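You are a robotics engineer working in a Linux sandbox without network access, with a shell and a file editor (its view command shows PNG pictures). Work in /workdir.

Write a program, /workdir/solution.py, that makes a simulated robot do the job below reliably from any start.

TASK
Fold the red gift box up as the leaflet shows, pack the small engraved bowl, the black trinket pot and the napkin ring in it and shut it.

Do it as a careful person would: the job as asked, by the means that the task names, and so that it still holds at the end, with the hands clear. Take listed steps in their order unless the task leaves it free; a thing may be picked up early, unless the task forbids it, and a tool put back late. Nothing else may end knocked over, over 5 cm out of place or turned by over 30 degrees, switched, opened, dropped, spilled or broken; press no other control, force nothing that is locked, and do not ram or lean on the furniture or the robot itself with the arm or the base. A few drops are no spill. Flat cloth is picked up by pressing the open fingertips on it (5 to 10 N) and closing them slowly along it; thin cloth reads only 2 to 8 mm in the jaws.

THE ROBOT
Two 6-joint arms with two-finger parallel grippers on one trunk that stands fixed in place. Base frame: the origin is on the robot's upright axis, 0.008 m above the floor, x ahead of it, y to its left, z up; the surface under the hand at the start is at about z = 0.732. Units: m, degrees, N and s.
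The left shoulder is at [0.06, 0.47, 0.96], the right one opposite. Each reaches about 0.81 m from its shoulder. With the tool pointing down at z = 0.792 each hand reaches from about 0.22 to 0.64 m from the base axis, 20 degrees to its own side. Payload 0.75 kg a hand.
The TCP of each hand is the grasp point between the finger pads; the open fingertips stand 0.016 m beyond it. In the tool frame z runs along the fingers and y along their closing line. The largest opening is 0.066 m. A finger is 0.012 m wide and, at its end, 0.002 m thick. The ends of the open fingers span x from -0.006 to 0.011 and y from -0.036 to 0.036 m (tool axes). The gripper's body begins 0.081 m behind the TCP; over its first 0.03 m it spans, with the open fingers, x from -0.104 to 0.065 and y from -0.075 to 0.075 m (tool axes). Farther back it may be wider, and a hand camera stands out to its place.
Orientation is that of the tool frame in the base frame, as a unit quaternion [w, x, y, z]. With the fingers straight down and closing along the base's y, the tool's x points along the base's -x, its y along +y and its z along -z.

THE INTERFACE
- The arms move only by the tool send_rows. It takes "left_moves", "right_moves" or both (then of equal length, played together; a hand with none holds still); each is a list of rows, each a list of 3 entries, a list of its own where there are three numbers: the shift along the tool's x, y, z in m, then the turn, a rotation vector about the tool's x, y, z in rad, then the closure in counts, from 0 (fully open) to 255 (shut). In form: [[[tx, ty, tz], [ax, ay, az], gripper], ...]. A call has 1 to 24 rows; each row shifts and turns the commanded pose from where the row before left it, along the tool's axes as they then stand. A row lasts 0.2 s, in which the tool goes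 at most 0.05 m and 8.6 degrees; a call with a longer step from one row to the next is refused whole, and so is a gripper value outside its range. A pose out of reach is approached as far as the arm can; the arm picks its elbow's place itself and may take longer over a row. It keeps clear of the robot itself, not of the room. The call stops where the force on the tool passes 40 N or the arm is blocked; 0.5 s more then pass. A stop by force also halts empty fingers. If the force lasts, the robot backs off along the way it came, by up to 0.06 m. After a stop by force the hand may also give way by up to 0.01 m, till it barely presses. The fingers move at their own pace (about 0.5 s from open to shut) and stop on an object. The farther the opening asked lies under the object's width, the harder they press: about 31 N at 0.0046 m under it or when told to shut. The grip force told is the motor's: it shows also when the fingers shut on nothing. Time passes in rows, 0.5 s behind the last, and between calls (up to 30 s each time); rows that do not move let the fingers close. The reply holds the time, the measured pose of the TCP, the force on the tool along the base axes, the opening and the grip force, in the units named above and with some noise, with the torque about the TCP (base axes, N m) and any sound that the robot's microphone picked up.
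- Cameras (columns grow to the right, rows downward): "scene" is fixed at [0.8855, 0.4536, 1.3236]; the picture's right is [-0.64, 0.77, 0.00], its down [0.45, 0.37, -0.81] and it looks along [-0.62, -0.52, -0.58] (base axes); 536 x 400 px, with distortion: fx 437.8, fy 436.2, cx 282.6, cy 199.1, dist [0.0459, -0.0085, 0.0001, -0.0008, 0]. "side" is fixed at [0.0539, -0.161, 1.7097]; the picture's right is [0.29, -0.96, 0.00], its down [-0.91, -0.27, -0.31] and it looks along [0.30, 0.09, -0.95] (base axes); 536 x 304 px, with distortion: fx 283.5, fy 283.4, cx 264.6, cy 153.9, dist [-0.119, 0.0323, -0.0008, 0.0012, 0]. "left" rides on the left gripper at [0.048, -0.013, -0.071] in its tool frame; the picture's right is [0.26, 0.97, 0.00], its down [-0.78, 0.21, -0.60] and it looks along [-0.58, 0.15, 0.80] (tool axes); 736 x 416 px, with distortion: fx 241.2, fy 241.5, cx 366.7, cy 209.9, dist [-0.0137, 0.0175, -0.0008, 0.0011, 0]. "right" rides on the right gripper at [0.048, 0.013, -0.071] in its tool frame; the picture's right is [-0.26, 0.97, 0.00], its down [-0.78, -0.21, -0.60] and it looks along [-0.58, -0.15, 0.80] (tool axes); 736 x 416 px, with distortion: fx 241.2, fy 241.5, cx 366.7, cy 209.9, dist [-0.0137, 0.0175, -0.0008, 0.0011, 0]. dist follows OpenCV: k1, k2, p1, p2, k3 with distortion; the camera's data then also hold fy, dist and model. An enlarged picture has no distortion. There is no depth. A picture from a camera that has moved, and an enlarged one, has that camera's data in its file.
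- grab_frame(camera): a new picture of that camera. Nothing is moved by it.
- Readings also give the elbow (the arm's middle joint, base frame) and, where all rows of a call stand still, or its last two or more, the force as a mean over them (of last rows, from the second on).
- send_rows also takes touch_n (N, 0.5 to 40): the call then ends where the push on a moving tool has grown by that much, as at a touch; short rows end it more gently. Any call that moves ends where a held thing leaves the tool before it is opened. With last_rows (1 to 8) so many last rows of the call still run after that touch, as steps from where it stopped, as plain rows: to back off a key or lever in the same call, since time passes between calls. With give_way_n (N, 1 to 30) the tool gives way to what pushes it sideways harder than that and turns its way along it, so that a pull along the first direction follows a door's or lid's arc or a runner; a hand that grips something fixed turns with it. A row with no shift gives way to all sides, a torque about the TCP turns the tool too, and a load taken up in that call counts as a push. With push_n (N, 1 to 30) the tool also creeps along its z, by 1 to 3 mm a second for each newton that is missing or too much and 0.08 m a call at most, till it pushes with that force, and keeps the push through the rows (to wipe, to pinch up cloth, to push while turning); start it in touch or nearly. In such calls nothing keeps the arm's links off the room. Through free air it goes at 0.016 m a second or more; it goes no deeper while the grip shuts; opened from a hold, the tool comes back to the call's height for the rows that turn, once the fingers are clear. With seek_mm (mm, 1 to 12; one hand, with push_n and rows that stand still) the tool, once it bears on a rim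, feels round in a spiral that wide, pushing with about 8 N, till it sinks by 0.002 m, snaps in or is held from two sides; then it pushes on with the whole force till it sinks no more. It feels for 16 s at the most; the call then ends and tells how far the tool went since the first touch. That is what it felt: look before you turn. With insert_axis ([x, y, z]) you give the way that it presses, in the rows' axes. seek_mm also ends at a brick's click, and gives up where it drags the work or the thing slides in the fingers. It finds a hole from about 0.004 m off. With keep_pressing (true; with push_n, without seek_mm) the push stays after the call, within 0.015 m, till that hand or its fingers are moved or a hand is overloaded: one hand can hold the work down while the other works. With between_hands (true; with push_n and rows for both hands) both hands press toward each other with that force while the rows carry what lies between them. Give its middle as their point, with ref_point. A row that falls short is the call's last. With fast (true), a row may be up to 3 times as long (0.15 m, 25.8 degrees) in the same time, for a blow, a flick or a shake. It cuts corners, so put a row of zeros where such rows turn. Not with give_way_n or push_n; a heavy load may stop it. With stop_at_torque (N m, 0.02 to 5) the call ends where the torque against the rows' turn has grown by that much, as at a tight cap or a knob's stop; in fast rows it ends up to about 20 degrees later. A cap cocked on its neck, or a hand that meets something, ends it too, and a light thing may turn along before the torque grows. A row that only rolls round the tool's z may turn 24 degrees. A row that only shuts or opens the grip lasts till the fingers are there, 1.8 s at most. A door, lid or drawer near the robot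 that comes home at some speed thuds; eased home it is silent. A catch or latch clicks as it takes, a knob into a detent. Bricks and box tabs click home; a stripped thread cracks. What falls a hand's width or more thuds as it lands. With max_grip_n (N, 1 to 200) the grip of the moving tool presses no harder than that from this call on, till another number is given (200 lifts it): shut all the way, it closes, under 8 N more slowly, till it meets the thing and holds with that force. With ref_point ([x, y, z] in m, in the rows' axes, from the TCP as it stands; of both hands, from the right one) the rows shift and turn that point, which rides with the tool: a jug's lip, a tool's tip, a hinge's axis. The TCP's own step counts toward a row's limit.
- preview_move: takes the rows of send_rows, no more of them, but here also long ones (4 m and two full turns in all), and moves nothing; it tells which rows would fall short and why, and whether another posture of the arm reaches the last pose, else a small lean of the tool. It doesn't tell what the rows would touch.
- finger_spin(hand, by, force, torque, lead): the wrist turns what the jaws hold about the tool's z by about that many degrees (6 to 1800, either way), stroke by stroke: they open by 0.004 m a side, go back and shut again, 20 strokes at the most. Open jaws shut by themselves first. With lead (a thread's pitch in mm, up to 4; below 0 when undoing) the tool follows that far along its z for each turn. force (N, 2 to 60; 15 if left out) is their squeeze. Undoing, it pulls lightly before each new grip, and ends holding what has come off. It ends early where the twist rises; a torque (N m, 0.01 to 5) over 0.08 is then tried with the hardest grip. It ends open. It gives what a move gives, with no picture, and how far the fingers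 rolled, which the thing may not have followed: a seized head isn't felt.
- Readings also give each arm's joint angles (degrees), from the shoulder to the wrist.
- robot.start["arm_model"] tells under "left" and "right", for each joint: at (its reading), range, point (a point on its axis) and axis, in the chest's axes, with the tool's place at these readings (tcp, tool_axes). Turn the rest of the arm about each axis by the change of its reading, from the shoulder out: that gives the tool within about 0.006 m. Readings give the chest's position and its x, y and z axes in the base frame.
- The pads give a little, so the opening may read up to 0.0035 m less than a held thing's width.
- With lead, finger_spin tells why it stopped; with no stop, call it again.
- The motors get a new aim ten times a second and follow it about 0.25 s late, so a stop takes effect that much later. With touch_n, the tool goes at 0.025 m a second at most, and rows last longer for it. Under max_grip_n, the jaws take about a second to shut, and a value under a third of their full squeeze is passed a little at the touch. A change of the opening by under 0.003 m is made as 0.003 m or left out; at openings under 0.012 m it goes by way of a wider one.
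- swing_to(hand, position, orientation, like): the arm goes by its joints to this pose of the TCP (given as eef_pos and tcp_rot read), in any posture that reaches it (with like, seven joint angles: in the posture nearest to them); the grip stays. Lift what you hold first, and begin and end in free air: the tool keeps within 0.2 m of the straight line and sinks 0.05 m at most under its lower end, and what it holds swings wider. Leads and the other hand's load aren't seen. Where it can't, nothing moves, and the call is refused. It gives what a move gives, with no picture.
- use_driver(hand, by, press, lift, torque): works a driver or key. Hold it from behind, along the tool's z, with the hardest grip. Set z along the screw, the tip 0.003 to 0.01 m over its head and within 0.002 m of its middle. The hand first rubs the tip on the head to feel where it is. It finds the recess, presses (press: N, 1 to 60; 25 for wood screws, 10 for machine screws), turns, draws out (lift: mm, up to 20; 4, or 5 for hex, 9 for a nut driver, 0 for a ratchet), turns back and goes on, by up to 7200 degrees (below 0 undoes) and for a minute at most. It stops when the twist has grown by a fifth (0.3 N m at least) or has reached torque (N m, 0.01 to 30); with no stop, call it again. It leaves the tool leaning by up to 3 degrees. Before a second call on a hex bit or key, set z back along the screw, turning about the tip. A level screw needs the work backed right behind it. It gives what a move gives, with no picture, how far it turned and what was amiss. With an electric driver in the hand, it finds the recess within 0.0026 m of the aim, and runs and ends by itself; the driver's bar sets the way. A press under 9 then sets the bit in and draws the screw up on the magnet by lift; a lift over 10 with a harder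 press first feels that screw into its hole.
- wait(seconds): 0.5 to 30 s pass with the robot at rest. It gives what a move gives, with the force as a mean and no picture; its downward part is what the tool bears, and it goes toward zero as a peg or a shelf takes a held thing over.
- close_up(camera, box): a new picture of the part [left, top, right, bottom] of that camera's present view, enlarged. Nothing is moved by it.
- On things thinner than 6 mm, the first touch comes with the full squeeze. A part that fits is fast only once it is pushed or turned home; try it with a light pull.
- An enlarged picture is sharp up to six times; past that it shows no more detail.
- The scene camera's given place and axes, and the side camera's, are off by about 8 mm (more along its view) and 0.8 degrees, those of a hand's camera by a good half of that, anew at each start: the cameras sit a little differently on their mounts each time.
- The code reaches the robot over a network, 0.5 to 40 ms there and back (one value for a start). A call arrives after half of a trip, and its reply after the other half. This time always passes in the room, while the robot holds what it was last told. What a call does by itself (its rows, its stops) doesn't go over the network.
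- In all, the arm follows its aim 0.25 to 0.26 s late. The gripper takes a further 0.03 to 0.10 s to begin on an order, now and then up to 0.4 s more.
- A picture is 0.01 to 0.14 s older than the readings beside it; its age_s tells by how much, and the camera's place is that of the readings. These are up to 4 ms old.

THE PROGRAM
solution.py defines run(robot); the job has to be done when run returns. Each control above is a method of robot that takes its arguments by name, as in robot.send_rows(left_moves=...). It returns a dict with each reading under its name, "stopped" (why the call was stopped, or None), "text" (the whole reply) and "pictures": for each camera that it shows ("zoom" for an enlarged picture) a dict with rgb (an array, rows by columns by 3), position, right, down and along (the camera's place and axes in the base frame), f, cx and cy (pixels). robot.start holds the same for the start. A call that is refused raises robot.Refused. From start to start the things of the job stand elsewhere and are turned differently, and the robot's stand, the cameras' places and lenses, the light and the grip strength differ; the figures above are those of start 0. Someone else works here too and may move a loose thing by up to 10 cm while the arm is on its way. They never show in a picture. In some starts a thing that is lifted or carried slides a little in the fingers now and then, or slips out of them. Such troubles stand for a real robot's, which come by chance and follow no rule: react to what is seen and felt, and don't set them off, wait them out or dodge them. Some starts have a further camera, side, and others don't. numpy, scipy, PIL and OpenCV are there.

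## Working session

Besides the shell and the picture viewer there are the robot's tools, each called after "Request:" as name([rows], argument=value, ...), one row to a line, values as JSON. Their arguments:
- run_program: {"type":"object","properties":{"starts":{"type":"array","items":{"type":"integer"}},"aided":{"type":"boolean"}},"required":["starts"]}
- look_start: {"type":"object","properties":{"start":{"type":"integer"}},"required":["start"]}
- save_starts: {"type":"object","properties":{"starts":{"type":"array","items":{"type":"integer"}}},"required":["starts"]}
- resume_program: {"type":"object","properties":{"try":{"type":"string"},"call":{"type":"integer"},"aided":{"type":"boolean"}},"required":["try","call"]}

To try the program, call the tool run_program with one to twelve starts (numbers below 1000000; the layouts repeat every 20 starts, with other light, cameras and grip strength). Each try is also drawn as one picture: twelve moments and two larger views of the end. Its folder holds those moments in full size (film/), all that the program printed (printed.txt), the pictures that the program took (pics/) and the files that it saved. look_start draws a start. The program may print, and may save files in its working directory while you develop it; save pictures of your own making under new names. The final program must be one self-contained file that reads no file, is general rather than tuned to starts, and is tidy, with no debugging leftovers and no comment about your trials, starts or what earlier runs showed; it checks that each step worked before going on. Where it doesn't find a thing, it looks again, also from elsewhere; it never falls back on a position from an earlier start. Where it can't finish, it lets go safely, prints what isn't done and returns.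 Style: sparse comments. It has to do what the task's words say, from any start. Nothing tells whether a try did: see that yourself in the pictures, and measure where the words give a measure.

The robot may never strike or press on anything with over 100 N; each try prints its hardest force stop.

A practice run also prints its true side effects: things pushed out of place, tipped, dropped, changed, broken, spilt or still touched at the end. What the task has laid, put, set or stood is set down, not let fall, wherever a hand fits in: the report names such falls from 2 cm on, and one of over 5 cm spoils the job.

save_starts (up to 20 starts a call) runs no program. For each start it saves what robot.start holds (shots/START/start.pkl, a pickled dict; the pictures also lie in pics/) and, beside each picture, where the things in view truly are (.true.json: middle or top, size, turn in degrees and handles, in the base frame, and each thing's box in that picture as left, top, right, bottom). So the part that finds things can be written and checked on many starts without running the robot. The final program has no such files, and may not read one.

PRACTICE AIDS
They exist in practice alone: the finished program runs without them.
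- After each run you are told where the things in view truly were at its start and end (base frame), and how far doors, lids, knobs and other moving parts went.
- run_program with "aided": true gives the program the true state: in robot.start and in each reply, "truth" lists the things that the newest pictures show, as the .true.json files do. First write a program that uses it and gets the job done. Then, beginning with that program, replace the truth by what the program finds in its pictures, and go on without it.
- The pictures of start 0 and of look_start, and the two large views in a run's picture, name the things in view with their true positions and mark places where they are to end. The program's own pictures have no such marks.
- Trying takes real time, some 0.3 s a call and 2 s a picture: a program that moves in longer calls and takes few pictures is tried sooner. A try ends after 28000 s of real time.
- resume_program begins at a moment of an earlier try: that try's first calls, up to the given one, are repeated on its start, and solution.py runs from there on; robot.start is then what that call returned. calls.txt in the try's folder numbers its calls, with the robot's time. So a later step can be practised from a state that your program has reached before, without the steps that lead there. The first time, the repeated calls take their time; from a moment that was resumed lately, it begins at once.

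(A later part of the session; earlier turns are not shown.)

```bash
cd /workdir && cat runs/004_start6/printed.txt | head -8; python3 -c "
import pickle
st,L=pickle.load(open('runs/004_start6/log.pkl','rb'))
for e in L:
    if e[0]=='go':
        print([l for l in e[2]['text'].split('\n') if not any(l.startswith(k) for k in ('left_','right_','chest','clock'))])
print(L[2][5])
"; ls runs/004_start6/ runs/004_start6/pics | head -30
```

```text
right cmd [ 0.3 -0.3  1. ] err mm [-0.7  3.6 -2.3] deg [-0.3438  0.8021  0.3438] F [5.1, 4.1, 1.4] [35.8, -10.0, 0.0, 113.1, 0.2, 77.7, 35.5]
left cmd [0.35 0.12 0.95] err mm [ 0.1 -1.5 -9.3] deg [ 1.375   1.0312 -0.2292] F [5.5, -8.3, -0.1] [50.5, 22.7, 0.0, 81.4, 0.0, 77.5, 50.3]
left cmd [0.45 0.12 0.95] err mm [-1.4  0.1  4.2] deg [-0.1146  0.     -0.1146] F [-8.1, 7.7, -2.7] [41.9, 35.6, 0.0, 57.4, 0.2, 87.0, 41.8]
left cmd [0.45 0.25 0.95] err mm [-0.9 -2.4 -9. ] deg [ 0.4583  1.6042 -0.1146] F [8.2, -5.1, 0.3] [29.6, 21.3, 0.0, 83.7, 0.4, 76.7, 29.4]
left cmd [0.45 0.12 0.95] err mm [-0.5  3.7  4.2] deg [-0.3438  0.2292 -0.2292] F [-8.9, 7.1, -3.1] [41.5, 35.2, 0.0, 58.0, 0.4, 86.7, 41.2]
left cmd [0.45 0.   0.95] err mm [ 0.6 49.4 -2. ] deg [0.3438 0.4584 0.    ] F [-0.1, 0.0, 0.6] [47.0, 59.8, 0.0, 13.0, 0.2, 107.8, 47.0]
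left cmd [0.45 0.12 0.95] err mm [ -1.3  47.3 -15.4] deg [0.9167 1.4896 0.    ] F [10.2, -6.2, 1.3] [37.8, 30.5, 0.0, 69.9, 0.2, 81.4, 37.7]
left cmd [0.45 0.12 0.85] err mm [ 2.9 45.1  9.3] deg [-0.6875 -0.5729  0.    ] F [1.8, -1.2, 3.5] [37.8, 34.1, 0.0, 78.6, 0.2, 66.4, 37.6]
["right joints allow a turn about the tool's z of: [140.0, -210.0]"]
["left joints allow a turn about the tool's z of: [220.0, -120.0]"]
["left joints allow a turn about the tool's z of: [210.0, -130.0]"]
["left joints allow a turn about the tool's z of: [200.0, -140.0]"]
["left joints allow a turn about the tool's z of: [210.0, -130.0]"]
['left hand out of reach, approached as far as the arm can: row 3 (row 3: the arm is stretched; short by 0.018 m and 0.0 degrees)', "left joints allow a turn about the tool's z of: [220.0, -120.0]"]
["left joints allow a turn about the tool's z of: [210.0, -130.0]"]
["left joints allow a turn about the tool's z of: [210.0, -130.0]"]
["left joints allow a turn about the tool's z of: [120.0, -220.0]"]
["left joints allow a turn about the tool's z of: [70.0, -270.0]"]
["left joints allow a turn about the tool's z of: [30.0, -310.0]"]
["left joints allow a turn about the tool's z of: [170.0, -180.0]"]
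["left joints allow a turn about the tool's z of: [260.0, -80.0]"]
["left joints allow a turn about the tool's z of: [280.0, -70.0]"]
["left joints allow a turn about the tool's z of: [210.0, -130.0]"]
["left joints allow a turn about the tool's z of: [180.0, -170.0]"]
['right hand out of reach, approached as far as the arm can: row 12 (row 12: the arm is stretched; short by 0.027 m and 0.0 degrees)', "right joints allow a turn about the tool's z of: [110.0, -230.0]"]
['right hand out of reach, approached as far as the arm can: row 1 (row 1: the arm is stretched; short by 0.022 m and 0.0 degrees)', "right joints allow a turn about the tool's z of: [110.0, -230.0]"]
["right joints allow a turn about the tool's z of: [110.0, -230.0]"]
["right joints allow a turn about the tool's z of: [200.0, -150.0]"]
["right joints allow a turn about the tool's z of: [230.0, -110.0]"]
["right joints allow a turn about the tool's z of: [310.0, -30.0]"]
["right joints allow a turn about the tool's z of: [150.0, -190.0]"]
["right joints allow a turn about the tool's z of: [80.0, -270.0]"]
{'stopped': None, 'text': 'taken', 'taken': ''}
runs/004_start6/:
calls.txt
film
film.png
log.pkl
pics
printed.txt
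solution.py

runs/004_start6/pics:
000_left.json
000_left.png
000_right.json
000_right.png
000_scene.json
000_scene.png
000_side.json
000_side.png
003_left.json
003_left.png
005_left.json
005_left.png
008_left.json
008_left.png
010_left.json
010_left.png
012_left.json
012_left.png
014_left.json
014_left.png
```

View /workdir/runs/004_start6/film.png

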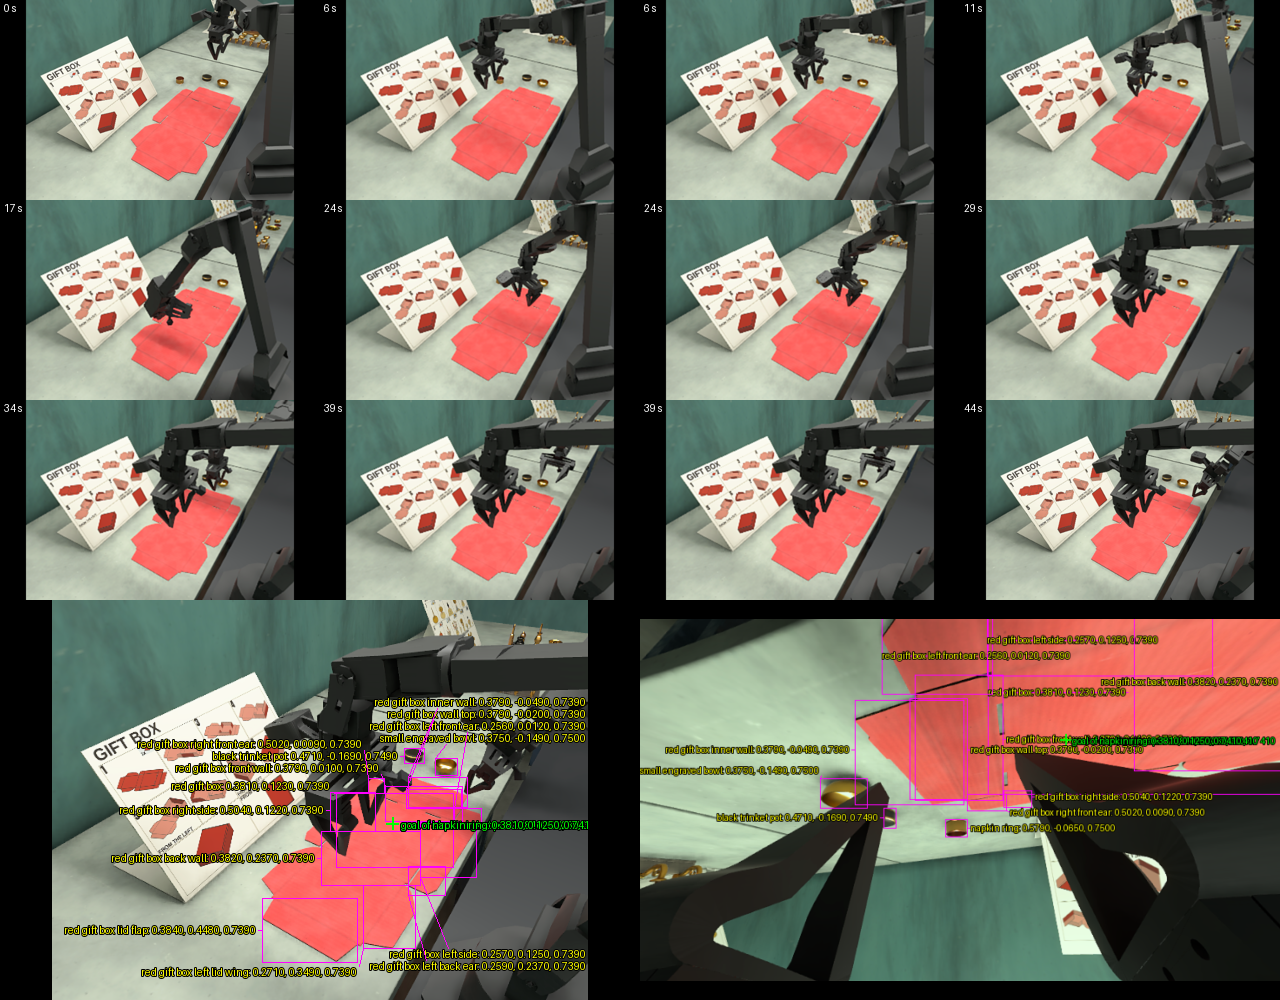

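Request:
save_starts(starts=[20,26,46,101,102,119,1006,5013])

```text
shots/20: start.pkl, pics/000_scene.true.json, pics/000_right.true.json, pics/000_left.true.json, pics/000_side.true.json
shots/26: start.pkl, pics/000_scene.true.json, pics/000_right.true.json, pics/000_left.true.json, pics/000_side.true.json
shots/46: start.pkl, pics/000_scene.true.json, pics/000_right.true.json, pics/000_left.true.json, pics/000_side.true.json
shots/101: start.pkl, pics/000_scene.true.json, pics/000_right.true.json, pics/000_left.true.json, pics/000_side.true.json
shots/102: start.pkl, pics/000_scene.true.json, pics/000_right.true.json, pics/000_left.true.json, pics/000_side.true.json
shots/119: start.pkl, pics/000_scene.true.json, pics/000_right.true.json, pics/000_left.true.json, pics/000_side.true.json
shots/1006: start.pkl, pics/000_scene.true.json, pics/000_right.true.json, pics/000_left.true.json, pics/000_side.true.json
shots/5013: start.pkl, pics/000_scene.true.json, pics/000_right.true.json, pics/000_left.true.json, pics/000_side.true.json
```

```bash
cd /workdir && python3 -c "
import json,pickle,glob,numpy as np,collections
np.set_printoptions(precision=4,suppress=True)
acc=collections.defaultdict(list)
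for s in [0,20,6,26,46,1006,1,101,2,102,19,119,13,5013]:
    d=pickle.load(open(f'shots/{s}/start.pkl','rb'))
    t=json.load(open(f'shots/{s}/pics/000_scene.true.json'))['things']
    print(s,list(d['pictures']),d['pictures']['scene']['position'],[(x['name'][:5],x.get('centre'),x['size'],x['yaw']) for x in t if 'size' in x and 'centre' in x][:3])
for s in range(20):
    T={}
    for f in glob.glob(f'shots/{s}/pics/*.true.json'):
        for x in json.load(open(f))['things']: T[x['name'].replace('red gift box','').strip()]=x
    c=np.array(T['']['centre'])
    far=[k for k in('lid flap','lid','back wall') if k in T][0]; near=[k for k in('inner wall','front wall') if k in T][0]
    v=np.array(T[far]['centre'])-T[near]['centre']; v[2]=0; v/=np.linalg.norm(v); u=np.array([v[1],-v[0],0])
    for k,x in T.items():
        for f in('centre','pivot'):
            if f in x and 'pivot' in x: acc[k,f].append([(x[f]-c)@u,(x[f]-c)@v,x[f][2]-c[2]])
        if 'handles' in x: acc[k,'h'].append([(x['handles'][0]-c)@u,(x['handles'][0]-c)@v,0])
        if 'shut_open' in x: acc[k,'so'].append(x['shut_open'])
    acc['','z'].append(np.array(T['']['foot_top_z'])-c[2])
for k in sorted(acc): print(k,len(acc[k]),np.mean(acc[k],0),np.std(acc[k],0).max().round(4))
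"
```

```text
0 ['scene', 'right', 'left', 'side'] [0.8855 0.4536 1.3236] [('red g', [0.295, 0.002, 0.733], [0.193, 0.173, 0.003], -30.0), ('small', [0.301, -0.364, 0.745], [0.055, 0.055, 0.026], 70.0), ('black', [0.313, -0.259, 0.744], [0.053, 0.053, 0.023], -58.0)]
20 ['scene', 'right', 'left', 'side'] [0.967  0.3026 1.3478] [('red g', [0.295, 0.002, 0.733], [0.193, 0.173, 0.003], -30.0), ('small', [0.301, -0.364, 0.745], [0.055, 0.055, 0.026], 70.0), ('black', [0.313, -0.259, 0.744], [0.053, 0.053, 0.023], -58.0)]
6 ['scene', 'right', 'left', 'side'] [0.0829 0.8164 1.351 ] [('red g', [0.381, 0.123, 0.739], [0.193, 0.173, 0.003], -1.0), ('small', [0.375, -0.149, 0.75], [0.057, 0.057, 0.025], -117.0), ('black', [0.471, -0.169, 0.749], [0.052, 0.052, 0.022], 127.0)]
26 ['scene', 'right', 'left', 'side'] [0.2167 0.7931 1.4424] [('red g', [0.381, 0.123, 0.739], [0.193, 0.173, 0.003], -1.0), ('small', [0.375, -0.149, 0.75], [0.057, 0.057, 0.025], -117.0), ('black', [0.471, -0.169, 0.749], [0.052, 0.052, 0.022], 127.0)]
46 ['scene', 'right', 'left', 'side'] [0.7295 0.561  1.5604] [('red g', [0.381, 0.123, 0.739], [0.193, 0.173, 0.003], -1.0), ('small', [0.375, -0.149, 0.75], [0.057, 0.057, 0.025], -117.0), ('black', [0.471, -0.169, 0.749], [0.052, 0.052, 0.022], 127.0)]
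1006 ['scene', 'right', 'left', 'side'] [0.1706 0.8152 1.3956] [('red g', [0.381, 0.123, 0.739], [0.193, 0.173, 0.003], -1.0), ('small', [0.375, -0.149, 0.75], [0.057, 0.057, 0.025], -117.0), ('black', [0.471, -0.169, 0.749], [0.052, 0.052, 0.022], 127.0)]
1 ['scene', 'right', 'left', 'side'] [-0.4197 -0.3751  1.6693] [('red g', [0.401, 0.247, 0.734], [0.193, 0.173, 0.003], -5.0), ('small', [0.317, -0.11, 0.745], [0.057, 0.057, 0.025], -143.0), ('black', [0.453, -0.038, 0.745], [0.047, 0.047, 0.025], 44.0)]
101 ['scene', 'right', 'left', 'side'] [-0.1754 -0.2717  1.9208] [('red g', [0.401, 0.247, 0.734], [0.193, 0.173, 0.003], -5.0), ('small', [0.317, -0.11, 0.745], [0.057, 0.057, 0.025], -143.0), ('black', [0.453, -0.038, 0.745], [0.047, 0.047, 0.025], 44.0)]
2 ['scene', 'right', 'left', 'side'] [ 0.9322 -0.2038  1.4459] [('red g', [0.28, 0.073, 0.733], [0.193, 0.173, 0.003], 25.0), ('small', [0.276, -0.232, 0.744], [0.056, 0.056, 0.025], -70.0), ('black', [0.346, -0.168, 0.744], [0.054, 0.054, 0.025], -177.0)]
102 ['scene', 'right', 'left', 'side'] [-0.1317  0.0197  1.4867] [('red g', [0.28, 0.073, 0.733], [0.193, 0.173, 0.003], 25.0), ('small', [0.276, -0.232, 0.744], [0.056, 0.056, 0.025], -70.0), ('black', [0.346, -0.168, 0.744], [0.054, 0.054, 0.025], -177.0)]
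19 ['scene', 'right', 'left', 'side'] [-0.1411  0.0131  1.4762] [('red g', [0.258, 0.208, 0.735], [0.193, 0.173, 0.003], 4.0), ('small', [0.463, -0.005, 0.745], [0.054, 0.054, 0.023], -161.0), ('black', [0.371, -0.173, 0.745], [0.051, 0.051, 0.023], -134.0)]
119 ['scene', 'right', 'left', 'side'] [-0.1334  0.0054  1.4824] [('red g', [0.258, 0.208, 0.735], [0.193, 0.173, 0.003], 4.0), ('small', [0.463, -0.005, 0.745], [0.054, 0.054, 0.023], -161.0), ('black', [0.371, -0.173, 0.745], [0.051, 0.051, 0.023], -134.0)]
13 ['scene', 'right', 'left', 'side'] [ 0.4123 -0.6813  1.3686] [('red g', [0.368, 0.084, 0.75], [0.193, 0.173, 0.003], -2.0), ('small', [0.269, -0.174, 0.76], [0.054, 0.054, 0.023], -54.0), ('black', [0.421, -0.197, 0.76], [0.051, 0.051, 0.023], -34.0)]
5013 ['scene', 'right', 'left', 'side'] [0.9559 0.2386 1.5316] [('red g', [0.368, 0.084, 0.75], [0.193, 0.173, 0.003], -2.0), ('small', [0.269, -0.174, 0.76], [0.054, 0.054, 0.023], -54.0), ('black', [0.421, -0.197, 0.76], [0.051, 0.051, 0.023], -34.0)]
('', 'z') 20 [-0.0015  0.0016] 0.0005
('back wall', 'centre') 20 [-0.0001  0.1132  0.    ] 0.0004
('back wall', 'pivot') 20 [-0.0001  0.0866  0.    ] 0.0004
('back wall', 'so') 20 [90.  0.] 0.0
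('front wall', 'centre') 20 [ 0.     -0.1133  0.    ] 0.0005
('front wall', 'pivot') 20 [-0.0002 -0.0863  0.    ] 0.0004
('front wall', 'so') 20 [90.  0.] 0.0
('inner wall', 'centre') 19 [-0.0001 -0.1725  0.    ] 0.0004
('inner wall', 'h') 19 [-0.0001 -0.1904  0.    ] 0.0004
('inner wall', 'pivot') 19 [-0.     -0.1463  0.    ] 0.0004
('inner wall', 'so') 19 [90.  0.] 0.0
('left back ear', 'centre') 19 [-0.123   0.1125  0.    ] 0.0004
('left back ear', 'h') 19 [-0.1125  0.1352  0.    ] 0.0004
('left back ear', 'pivot') 19 [-0.1238  0.0833  0.    ] 0.0004
('left back ear', 'so') 19 [90.  0.] 0.0
('left front ear', 'centre') 19 [-0.1231 -0.1125  0.    ] 0.0005
('left front ear', 'h') 19 [-0.1124 -0.1352  0.    ] 0.0004
('left front ear', 'pivot') 19 [-0.1238 -0.0831  0.    ] 0.0005
('left front ear', 'so') 19 [90.  0.] 0.0
('left lid wing', 'centre') 9 [-0.1126  0.2246  0.    ] 0.0005
('left lid wing', 'h') 9 [-0.1291  0.2369  0.    ] 0.0004
('left lid wing', 'pivot') 9 [-0.0921  0.2215  0.    ] 0.0005
('left lid wing', 'so') 9 [90.  0.] 0.0
('left side', 'centre') 20 [-0.1233  0.0001  0.    ] 0.0004
('left side', 'pivot') 20 [-0.0965 -0.      0.    ] 0.0004
('left side', 'so') 20 [90.  0.] 0.0
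('lid', 'centre') 18 [-0.0001  0.2213  0.    ] 0.0005
('lid', 'pivot') 18 [-0.0002  0.1396  0.    ] 0.0004
('lid', 'so') 18 [90.  0.] 0.0
('right back ear', 'centre') 16 [0.1229 0.1125 0.    ] 0.0004
('right back ear', 'h') 16 [0.1186 0.1352 0.    ] 0.0004
('right back ear', 'pivot') 16 [0.1236 0.0831 0.    ] 0.0004
('right back ear', 'so') 16 [90.  0.] 0.0
('right front ear', 'centre') 17 [ 0.1228 -0.1125  0.    ] 0.0004
('right front ear', 'h') 17 [ 0.1187 -0.1352  0.    ] 0.0004
('right front ear', 'pivot') 17 [ 0.1236 -0.0832  0.    ] 0.0005
('right front ear', 'so') 17 [90.  0.] 0.0
('right lid wing', 'centre') 2 [0.1123 0.2244 0.    ] 0.0004
('right lid wing', 'h') 2 [0.1292 0.2371 0.    ] 0.0004
('right lid wing', 'pivot') 2 [0.0918 0.2216 0.    ] 0.0006
('right lid wing', 'so') 2 [90.  0.] 0.0
('right side', 'centre') 20 [ 0.123  -0.0001  0.    ] 0.0005
('right side', 'pivot') 20 [0.0964 0.0001 0.    ] 0.0005
('right side', 'so') 20 [90.  0.] 0.0
('wall top', 'centre') 19 [-0.0001 -0.1432  0.    ] 0.0005
('wall top', 'pivot') 19 [ 0.     -0.1395  0.    ] 0.0004
('wall top', 'so') 19 [90.  0.] 0.0
```

```bash
cd /workdir && cat > /tmp/h.py <<'EOF'
import cv2,numpy as np
im=cv2.imread('/tmp/b.png')
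f=im.astype(np.float32); red=(f[...,2]-f[...,1])
m=(red>60).astype(np.uint8)
cs,_=cv2.findContours(m,cv2.RETR_CCOMP,cv2.CHAIN_APPROX_NONE)
cs=sorted(cs,key=cv2.contourArea,reverse=True)
# known corners px -> (u,v)
src=np.float32([[765,97.5],[1179.5,103.5],[1181,846],[765,842],[112,271],[112,649],[1460,253],[1462,703]])
ap=cv2.approxPolyDP(cs[0],1.6,True)[:,0].astype(np.float32)
# symmetric homography fit
from scipy.optimize import least_squares
def H(p): return np.append(p,1).reshape(3,3)
def tr(p,x):
    y=np.c_[(x-[980,473])/1000,np.ones(len(x))]@H(p).T; return y[:,:2]/y[:,2:]
def res(p):
    y=tr(p,src); r=list((y[:4]-[[.1497,.0832],[.1497,-.0832],[-.1497,-.0832],[-.1497,.0832]]).ravel())
    r+=[y[4,1]-.3475,y[5,1]-.3475,y[4,0]+y[5,0],y[6,0]+y[7,0],y[6,1]-y[7,1],y[6,1]+.1958]
    return np.array(r)
p=least_squares(res,[0,-.4,0,-.4,0,0,0,0]).x; print(np.round(res(p)*1000,2))
print(np.round(tr(p,ap)*1000,1).tolist())
for c in cs[1:3]:
    y=tr(p,c[:,0].astype(float))*1000; print(y.min(0),y.max(0))
print(tr(p,np.array([[222,470],[628,470],[765,470],[1190,470],[1320,470],[1336,470],[980,232],[980,715],[400,233],[400,694]]))*1000)
EOF
python3 /tmp/h.py
```

```text
[ 0.18  0.17 -0.36 -0.28  0.39 -0.12 -0.56  0.35  0.1  -0.28  0.09  0.08
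  0.09  0.07]
[[76.5, 347.6], [-76.0, 347.6], [-87.5, 304.7], [-88.3, 303.8], [-92.0, 304.2], [-93.1, 302.2], [-94.3, 302.2], [-93.9, 296.1], [-137.9, 277.9], [-137.9, 195.1], [-128.8, 176.5], [-119.7, 162.8], [-109.5, 152.0], [-101.3, 146.7], [-94.5, 145.5], [-93.7, 144.7], [-93.6, 141.1], [-96.4, 140.7], [-97.2, 139.5], [-96.8, 86.3], [-98.8, 83.9], [-100.4, 85.1], [-100.0, 139.1], [-100.9, 141.9], [-137.9, 141.9], [-148.0, 122.2], [-147.9, 84.8], [-149.9, 83.5], [-149.3, -82.1], [-147.3, -84.1], [-147.1, -122.5], [-136.4, -142.5], [-99.9, -142.3], [-100.0, -84.2], [-99.2, -83.0], [-97.6, -83.9], [-96.7, -88.7], [-97.8, -92.7], [-97.6, -138.3], [-93.5, -139.9], [-90.8, -189.4], [-89.5, -195.8], [-70.3, -195.9], [-67.8, -198.7], [-37.7, -198.8], [-34.6, -195.6], [35.3, -195.5], [38.1, -198.3], [47.8, -198.8], [68.7, -198.4], [71.1, -195.7], [90.0, -195.7], [91.1, -190.1], [93.3, -139.7], [98.2, -138.1], [98.4, -93.6], [96.3, -86.8], [97.5, -82.7], [99.9, -84.4], [99.8, -141.3], [100.6, -142.1], [136.9, -142.2], [147.2, -123.4], [147.1, -84.1], [149.1, -82.9], [149.7, -66.0], [150.1, 82.6], [148.5, 84.6], [148.9, 120.9], [138.1, 141.9], [101.3, 141.9], [100.3, 84.2], [98.7, 83.8], [97.1, 85.8], [97.3, 139.1], [93.2, 141.5], [93.9, 145.5], [102.0, 146.8], [110.9, 152.4], [120.4, 162.9], [129.2, 176.3], [138.3, 194.1], [138.6, 277.5], [94.2, 296.1], [94.1, 301.8], [92.5, 303.8], [88.4, 304.2]]
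[-71.54859424 -82.75283445] [-34.54865734 -77.56306681]
[ 34.99313631 -82.28006166] [ 71.68965614 -77.44733536]
[[  -3.47459753  302.80415265]
 [  -1.29184685  138.67721424]
 [  -0.5574896    83.45890207]
 [   1.71364216  -87.31364937]
 [   2.40623963 -139.39192959]
 [   2.49141456 -145.79646348]
 [  96.53987428   -3.18698383]
 [ -97.94961422   -2.87078364]
 [  93.32750509  230.86609099]
 [ -92.90398556  230.65439465]]
```

```bash
cd /workdir && cat > src/a_geom.py <<'EOF'
import math

import cv2
import numpy as np
from scipy.spatial.transform import Rotation

HANDS = ("left", "right")
X, Y, Z = np.eye(3)


def unit(v):
    v = np.asarray(v, float)
    return v / np.linalg.norm(v)


def rot(w):
    return cv2.Rodrigues(np.asarray(w, float))[0]


def rotvec(R):
    return Rotation.from_matrix(R).as_rotvec()


def turn(axis, degrees):
    return rot(np.asarray(axis, float) * math.radians(degrees))


def pose(R=None, p=(0, 0, 0)):
    T = np.eye(4)
    if R is not None:
        T[:3, :3] = R
    T[:3, 3] = p
    return T


def inv(T):
    return pose(T[:3, :3].T, -T[:3, :3].T @ T[:3, 3])


def apply(T, points):
    return np.asarray(points, float) @ T[:3, :3].T + T[:3, 3]


def twist(x):
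    return pose(rot(x[3:6]), x[:3])


def about(point, axis, degrees):
    R = turn(axis, degrees)
    return pose(R, point - R @ point)


def between(A, B, s):
    R = A[:3, :3] @ rot(s * rotvec(A[:3, :3].T @ B[:3, :3]))
    return pose(R, A[:3, 3] + s * (B[:3, 3] - A[:3, 3]))


def gap(A, B):
    """Distance (m) and angle (degrees) between two poses."""
    return (np.linalg.norm(A[:3, 3] - B[:3, 3]),
            math.degrees(np.linalg.norm(rotvec(A[:3, :3].T @ B[:3, :3]))))


class Chain:
    """Kinematics of one arm in the base frame; angles in degrees."""

    def __init__(self, model, chest):
        real = [i for i, a in enumerate(model["axis"]) if np.linalg.norm(a) > 0.5]
        self.real = real
        self.at = np.array(model["at"], float)[real]
        self.range = np.array(model["range"], float)[real]
        self.point = np.array(model["point"], float)[real] + chest
        self.axis = np.array([unit(model["axis"][i]) for i in real])
        U, _, V = np.linalg.svd(np.array(model["tool_axes"], float).T)
        self.tool = pose(U @ V, np.array(model["tcp"]) + chest)

    def links(self, q):
        T, points, axes = np.eye(4), [], []
        for p, a, d in zip(self.point, self.axis, q - self.at):
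            points.append(T[:3, :3] @ p + T[:3, 3])
            axes.append(T[:3, :3] @ a)
            T = T @ about(p, a, d)
        return T @ self.tool, np.array(points), np.array(axes)

    def fk(self, q):
        return self.links(q)[0]

    def jacobian(self, q):
        T, points, axes = self.links(q)
        return T, np.vstack([np.cross(axes, T[:3, 3] - points).T, axes.T])

    def ik(self, goal, q):
        q = np.array(q, float)
        for _ in range(40):
            T, J = self.jacobian(q)
            e = np.r_[goal[:3, 3] - T[:3, 3], rotvec(goal[:3, :3] @ T[:3, :3].T)]
            if np.abs(e).max() < 2e-5:
                return q, True
            step = np.degrees(np.linalg.solve(J.T @ J + 1e-5 * np.eye(6), J.T @ e))
            q = np.clip(q + step * min(1.0, 20 / np.abs(step).max()), *self.range.T)
        return q, False
EOF
cat > /tmp/an.py <<'EOF'
import sys,pickle; sys.path.insert(0,'src')
from a_geom import *
np.set_printoptions(precision=2,suppress=True,linewidth=200)
st,L=pickle.load(open('runs/004_start6/log.pkl','rb'))
C={h:Chain(st['arm_model'][h],np.array(st['chest position'])) for h in HANDS}
def rd(r,h):
    q=r[h+'_tcp_rot']; return pose(Rotation.from_quat([*q[1:],q[0]]).as_matrix(),r[h+'_eef_pos'])
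qp={h:np.array(st[h+'_joint angles'])[C[h].real] for h in HANDS}
for i,e in enumerate([e for e in L if e[0]=='go']):
    h='left' if 1<=i<=15 else 'right'
    r=e[2]; q=np.array(r[h+'_joint angles'])[C[h].real]
    p,R=e[1][h]; p=p.copy()
    if h=='left' and i>=5: p[1]+=0.0475
    if h=='right' and i>=16: p+=[-0.0995 if i>16 else 0,-0.0265,0]
    qc,ok=C[h].ik(pose(R,p),q); qm,_=C[h].ik(rd(r,h),q)
    T,J=C[h].jacobian(qm)
    tau=J.T@np.r_[r[h+'_force'],r[h+'_wrist_torque']]
    print(h[0],'fkgap',np.array(gap(C[h].fk(q),rd(r,h)))*[1000,1],'dq',np.sign(q-qp[h]).astype(int),'cmd-meas',qc-qm,'tau',tau)
    qp[h]=q
EOF
python3 /tmp/an.py
```

```text
r fkgap [0.6  0.16] dq [-1 -1  1  1 -1 -1] cmd-meas [-0.52 -0.94  0.5  -0.19 -0.41 -0.14] tau [ 0.06 -0.   -1.99  0.07 -1.14  0.04]
l fkgap [0.21 0.17] dq [-1 -1  1  0 -1 -1] cmd-meas [-0.15 -1.83  1.03  0.08 -0.92  0.06] tau [ 0.47 -0.02 -2.55  0.13 -1.86  0.  ]
l fkgap [0.83 0.12] dq [-1  1 -1  1  1 -1] cmd-meas [-0.06  0.41  0.08 -0.09 -0.42  0.06] tau [-0.16  1.33  3.06 -0.1   2.09 -0.  ]
l fkgap [0.62 0.07] dq [-1 -1  1  1 -1 -1] cmd-meas [-0.15 -1.59  0.68 -0.4  -0.71  0.06] tau [ 0.15 -0.19 -2.63  0.04 -1.8   0.01]
l fkgap [0.2  0.09] dq [ 1  1 -1  0  1  1] cmd-meas [ 0.42  0.85 -0.67 -0.41 -0.12  0.67] tau [ 0.33  1.53  3.24  0.13  2.12 -0.01]
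l fkgap [0.9  0.06] dq [ 1  1 -1 -1  1  1] cmd-meas [ 0.21 -1.06  1.72 -0.11 -1.22  0.17] tau [ 0.08 -0.21 -0.03  0.09  0.15 -0.04]
l fkgap [0.74 0.03] dq [-1 -1  1  0 -1 -1] cmd-meas [-0.03 -1.67 -0.19 -0.19  0.13 -0.  ] tau [-0.65 -0.83 -3.27 -0.29 -2.25 -0.03]
l fkgap [0.28 0.1 ] dq [ 0  1  1  0 -1 -1] cmd-meas [ 0.06  0.61  0.83 -0.21 -0.57  0.15] tau [-0.07 -1.79 -1.49 -0.08 -0.27 -0.01]
l fkgap [0.3  0.08] dq [ 1 -1  1  1 -1 -1] cmd-meas [ 0.25 -1.8   0.5  -0.28 -0.33  0.23] tau [-0.16 -0.04 -2.54 -0.09 -1.67  0.02]
l fkgap [0.6  0.15] dq [-1 -1  1  1 -1 -1] cmd-meas [-0.17 -1.49  0.38  0.04 -0.33  0.24] tau [-0.75  0.61 -1.46  0.07 -1.18 -0.04]
l fkgap [0.31 0.03] dq [-1  1  1  1  1 -1] cmd-meas [-0.27  0.64  0.32 -0.12 -0.08 -0.08] tau [-0.41 -0.59 -1.09  0.37 -0.32 -0.07]
l fkgap [0.47 0.08] dq [ 1  1 -1 -1 -1  1] cmd-meas [ 0.31  1.09 -1.34 -0.66  1.05  0.67] tau [-0.24  0.39  2.26 -0.07  1.37  0.01]
l fkgap [0.58 0.06] dq [ 1 -1  1 -1 -1  1] cmd-meas [ 0.2  -1.18  0.24 -0.5   0.38  0.4 ] tau [ 0.66  0.56 -1.62 -0.09 -1.24  0.06]
l fkgap [0.41 0.1 ] dq [-1  1 -1  1  1  1] cmd-meas [-0.23  0.9  -0.89  0.17  0.85  0.34] tau [ 0.3   0.57  2.39  0.08  1.26 -0.02]
l fkgap [0.11 0.16] dq [-1  1 -1  1 -1 -1] cmd-meas [-0.26  0.69 -0.58 -0.4  -0.12 -0.25] tau [0.3  0.2  2.32 0.16 1.56 0.04]
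l fkgap [0.8  0.08] dq [-1 -1  1  1  1 -1] cmd-meas [ 0.7  -0.95 -0.69 -0.91  0.56  1.02] tau [ 0.22  0.71  0.74  0.13 -0.28 -0.01]
r fkgap [0.57 0.03] dq [ 1  1 -1 -1  1  1] cmd-meas [-0.16 -3.22  7.36  0.27 -4.13  0.03] tau [-0.6  -0.62  0.04 -0.19  0.64 -0.01]
r fkgap [0.31 0.03] dq [ 0  0 -1  0  1  0] cmd-meas [-0.21 -2.95  6.83  0.27 -3.87 -0.02] tau [-0.56 -1.07 -0.3  -0.17  0.43 -0.01]
r fkgap [0.73 0.08] dq [ 0 -1  1  0 -1  0] cmd-meas [-0.21 -1.18  0.6   0.3  -0.84 -0.03] tau [ 0.14 -1.25 -2.94  0.07 -2.41 -0.01]
r fkgap [0.6  0.06] dq [ 1 -1  1 -1 -1 -1] cmd-meas [ 0.23 -2.07  1.16  0.31 -1.02 -0.49] tau [ 0.06 -0.4  -3.18  0.05 -2.69  0.01]
r fkgap [0.45 0.05] dq [-1 -1  1  1 -1 -1] cmd-meas [-0.08 -1.34  0.93  1.28 -1.18 -0.7 ] tau [-0.49  0.64 -1.81  0.12 -1.09 -0.01]
r fkgap [0.36 0.07] dq [-1 -1  1  1  1 -1] cmd-meas [-0.2   1.48  0.66  1.93  0.89 -1.63] tau [ 0.13 -1.43 -1.3   0.23  0.28 -0.05]
r fkgap [0.76 0.1 ] dq [ 1  1 -1 -1  1  1] cmd-meas [ 0.13  0.79 -0.2   0.31 -0.24  0.19] tau [-0.42  1.13  2.89 -0.09  2.06  0.01]
r fkgap [0.8  0.13] dq [ 1 -1  1 -1 -1  1] cmd-meas [ 0.23 -0.86  0.22  0.05  0.17  0.23] tau [ 0.43 -0.51 -1.92 -0.26 -1.37  0.01]
```

```bash
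cd /workdir && python3 -c "
import pickle,cv2,numpy as np
st,L=pickle.load(open('runs/004_start6/log.pkl','rb'))
P=[e[2]['rgb'][...,::-1] for e in L if e[0]=='pic']
idx=[0,6,7,8,9,11,12,13]
cv2.imwrite('/tmp/a.png',np.vstack([np.hstack([P[idx[2*i]],P[idx[2*i+1]]]) for i in range(4)]))
"
```

```text
(no output)
```

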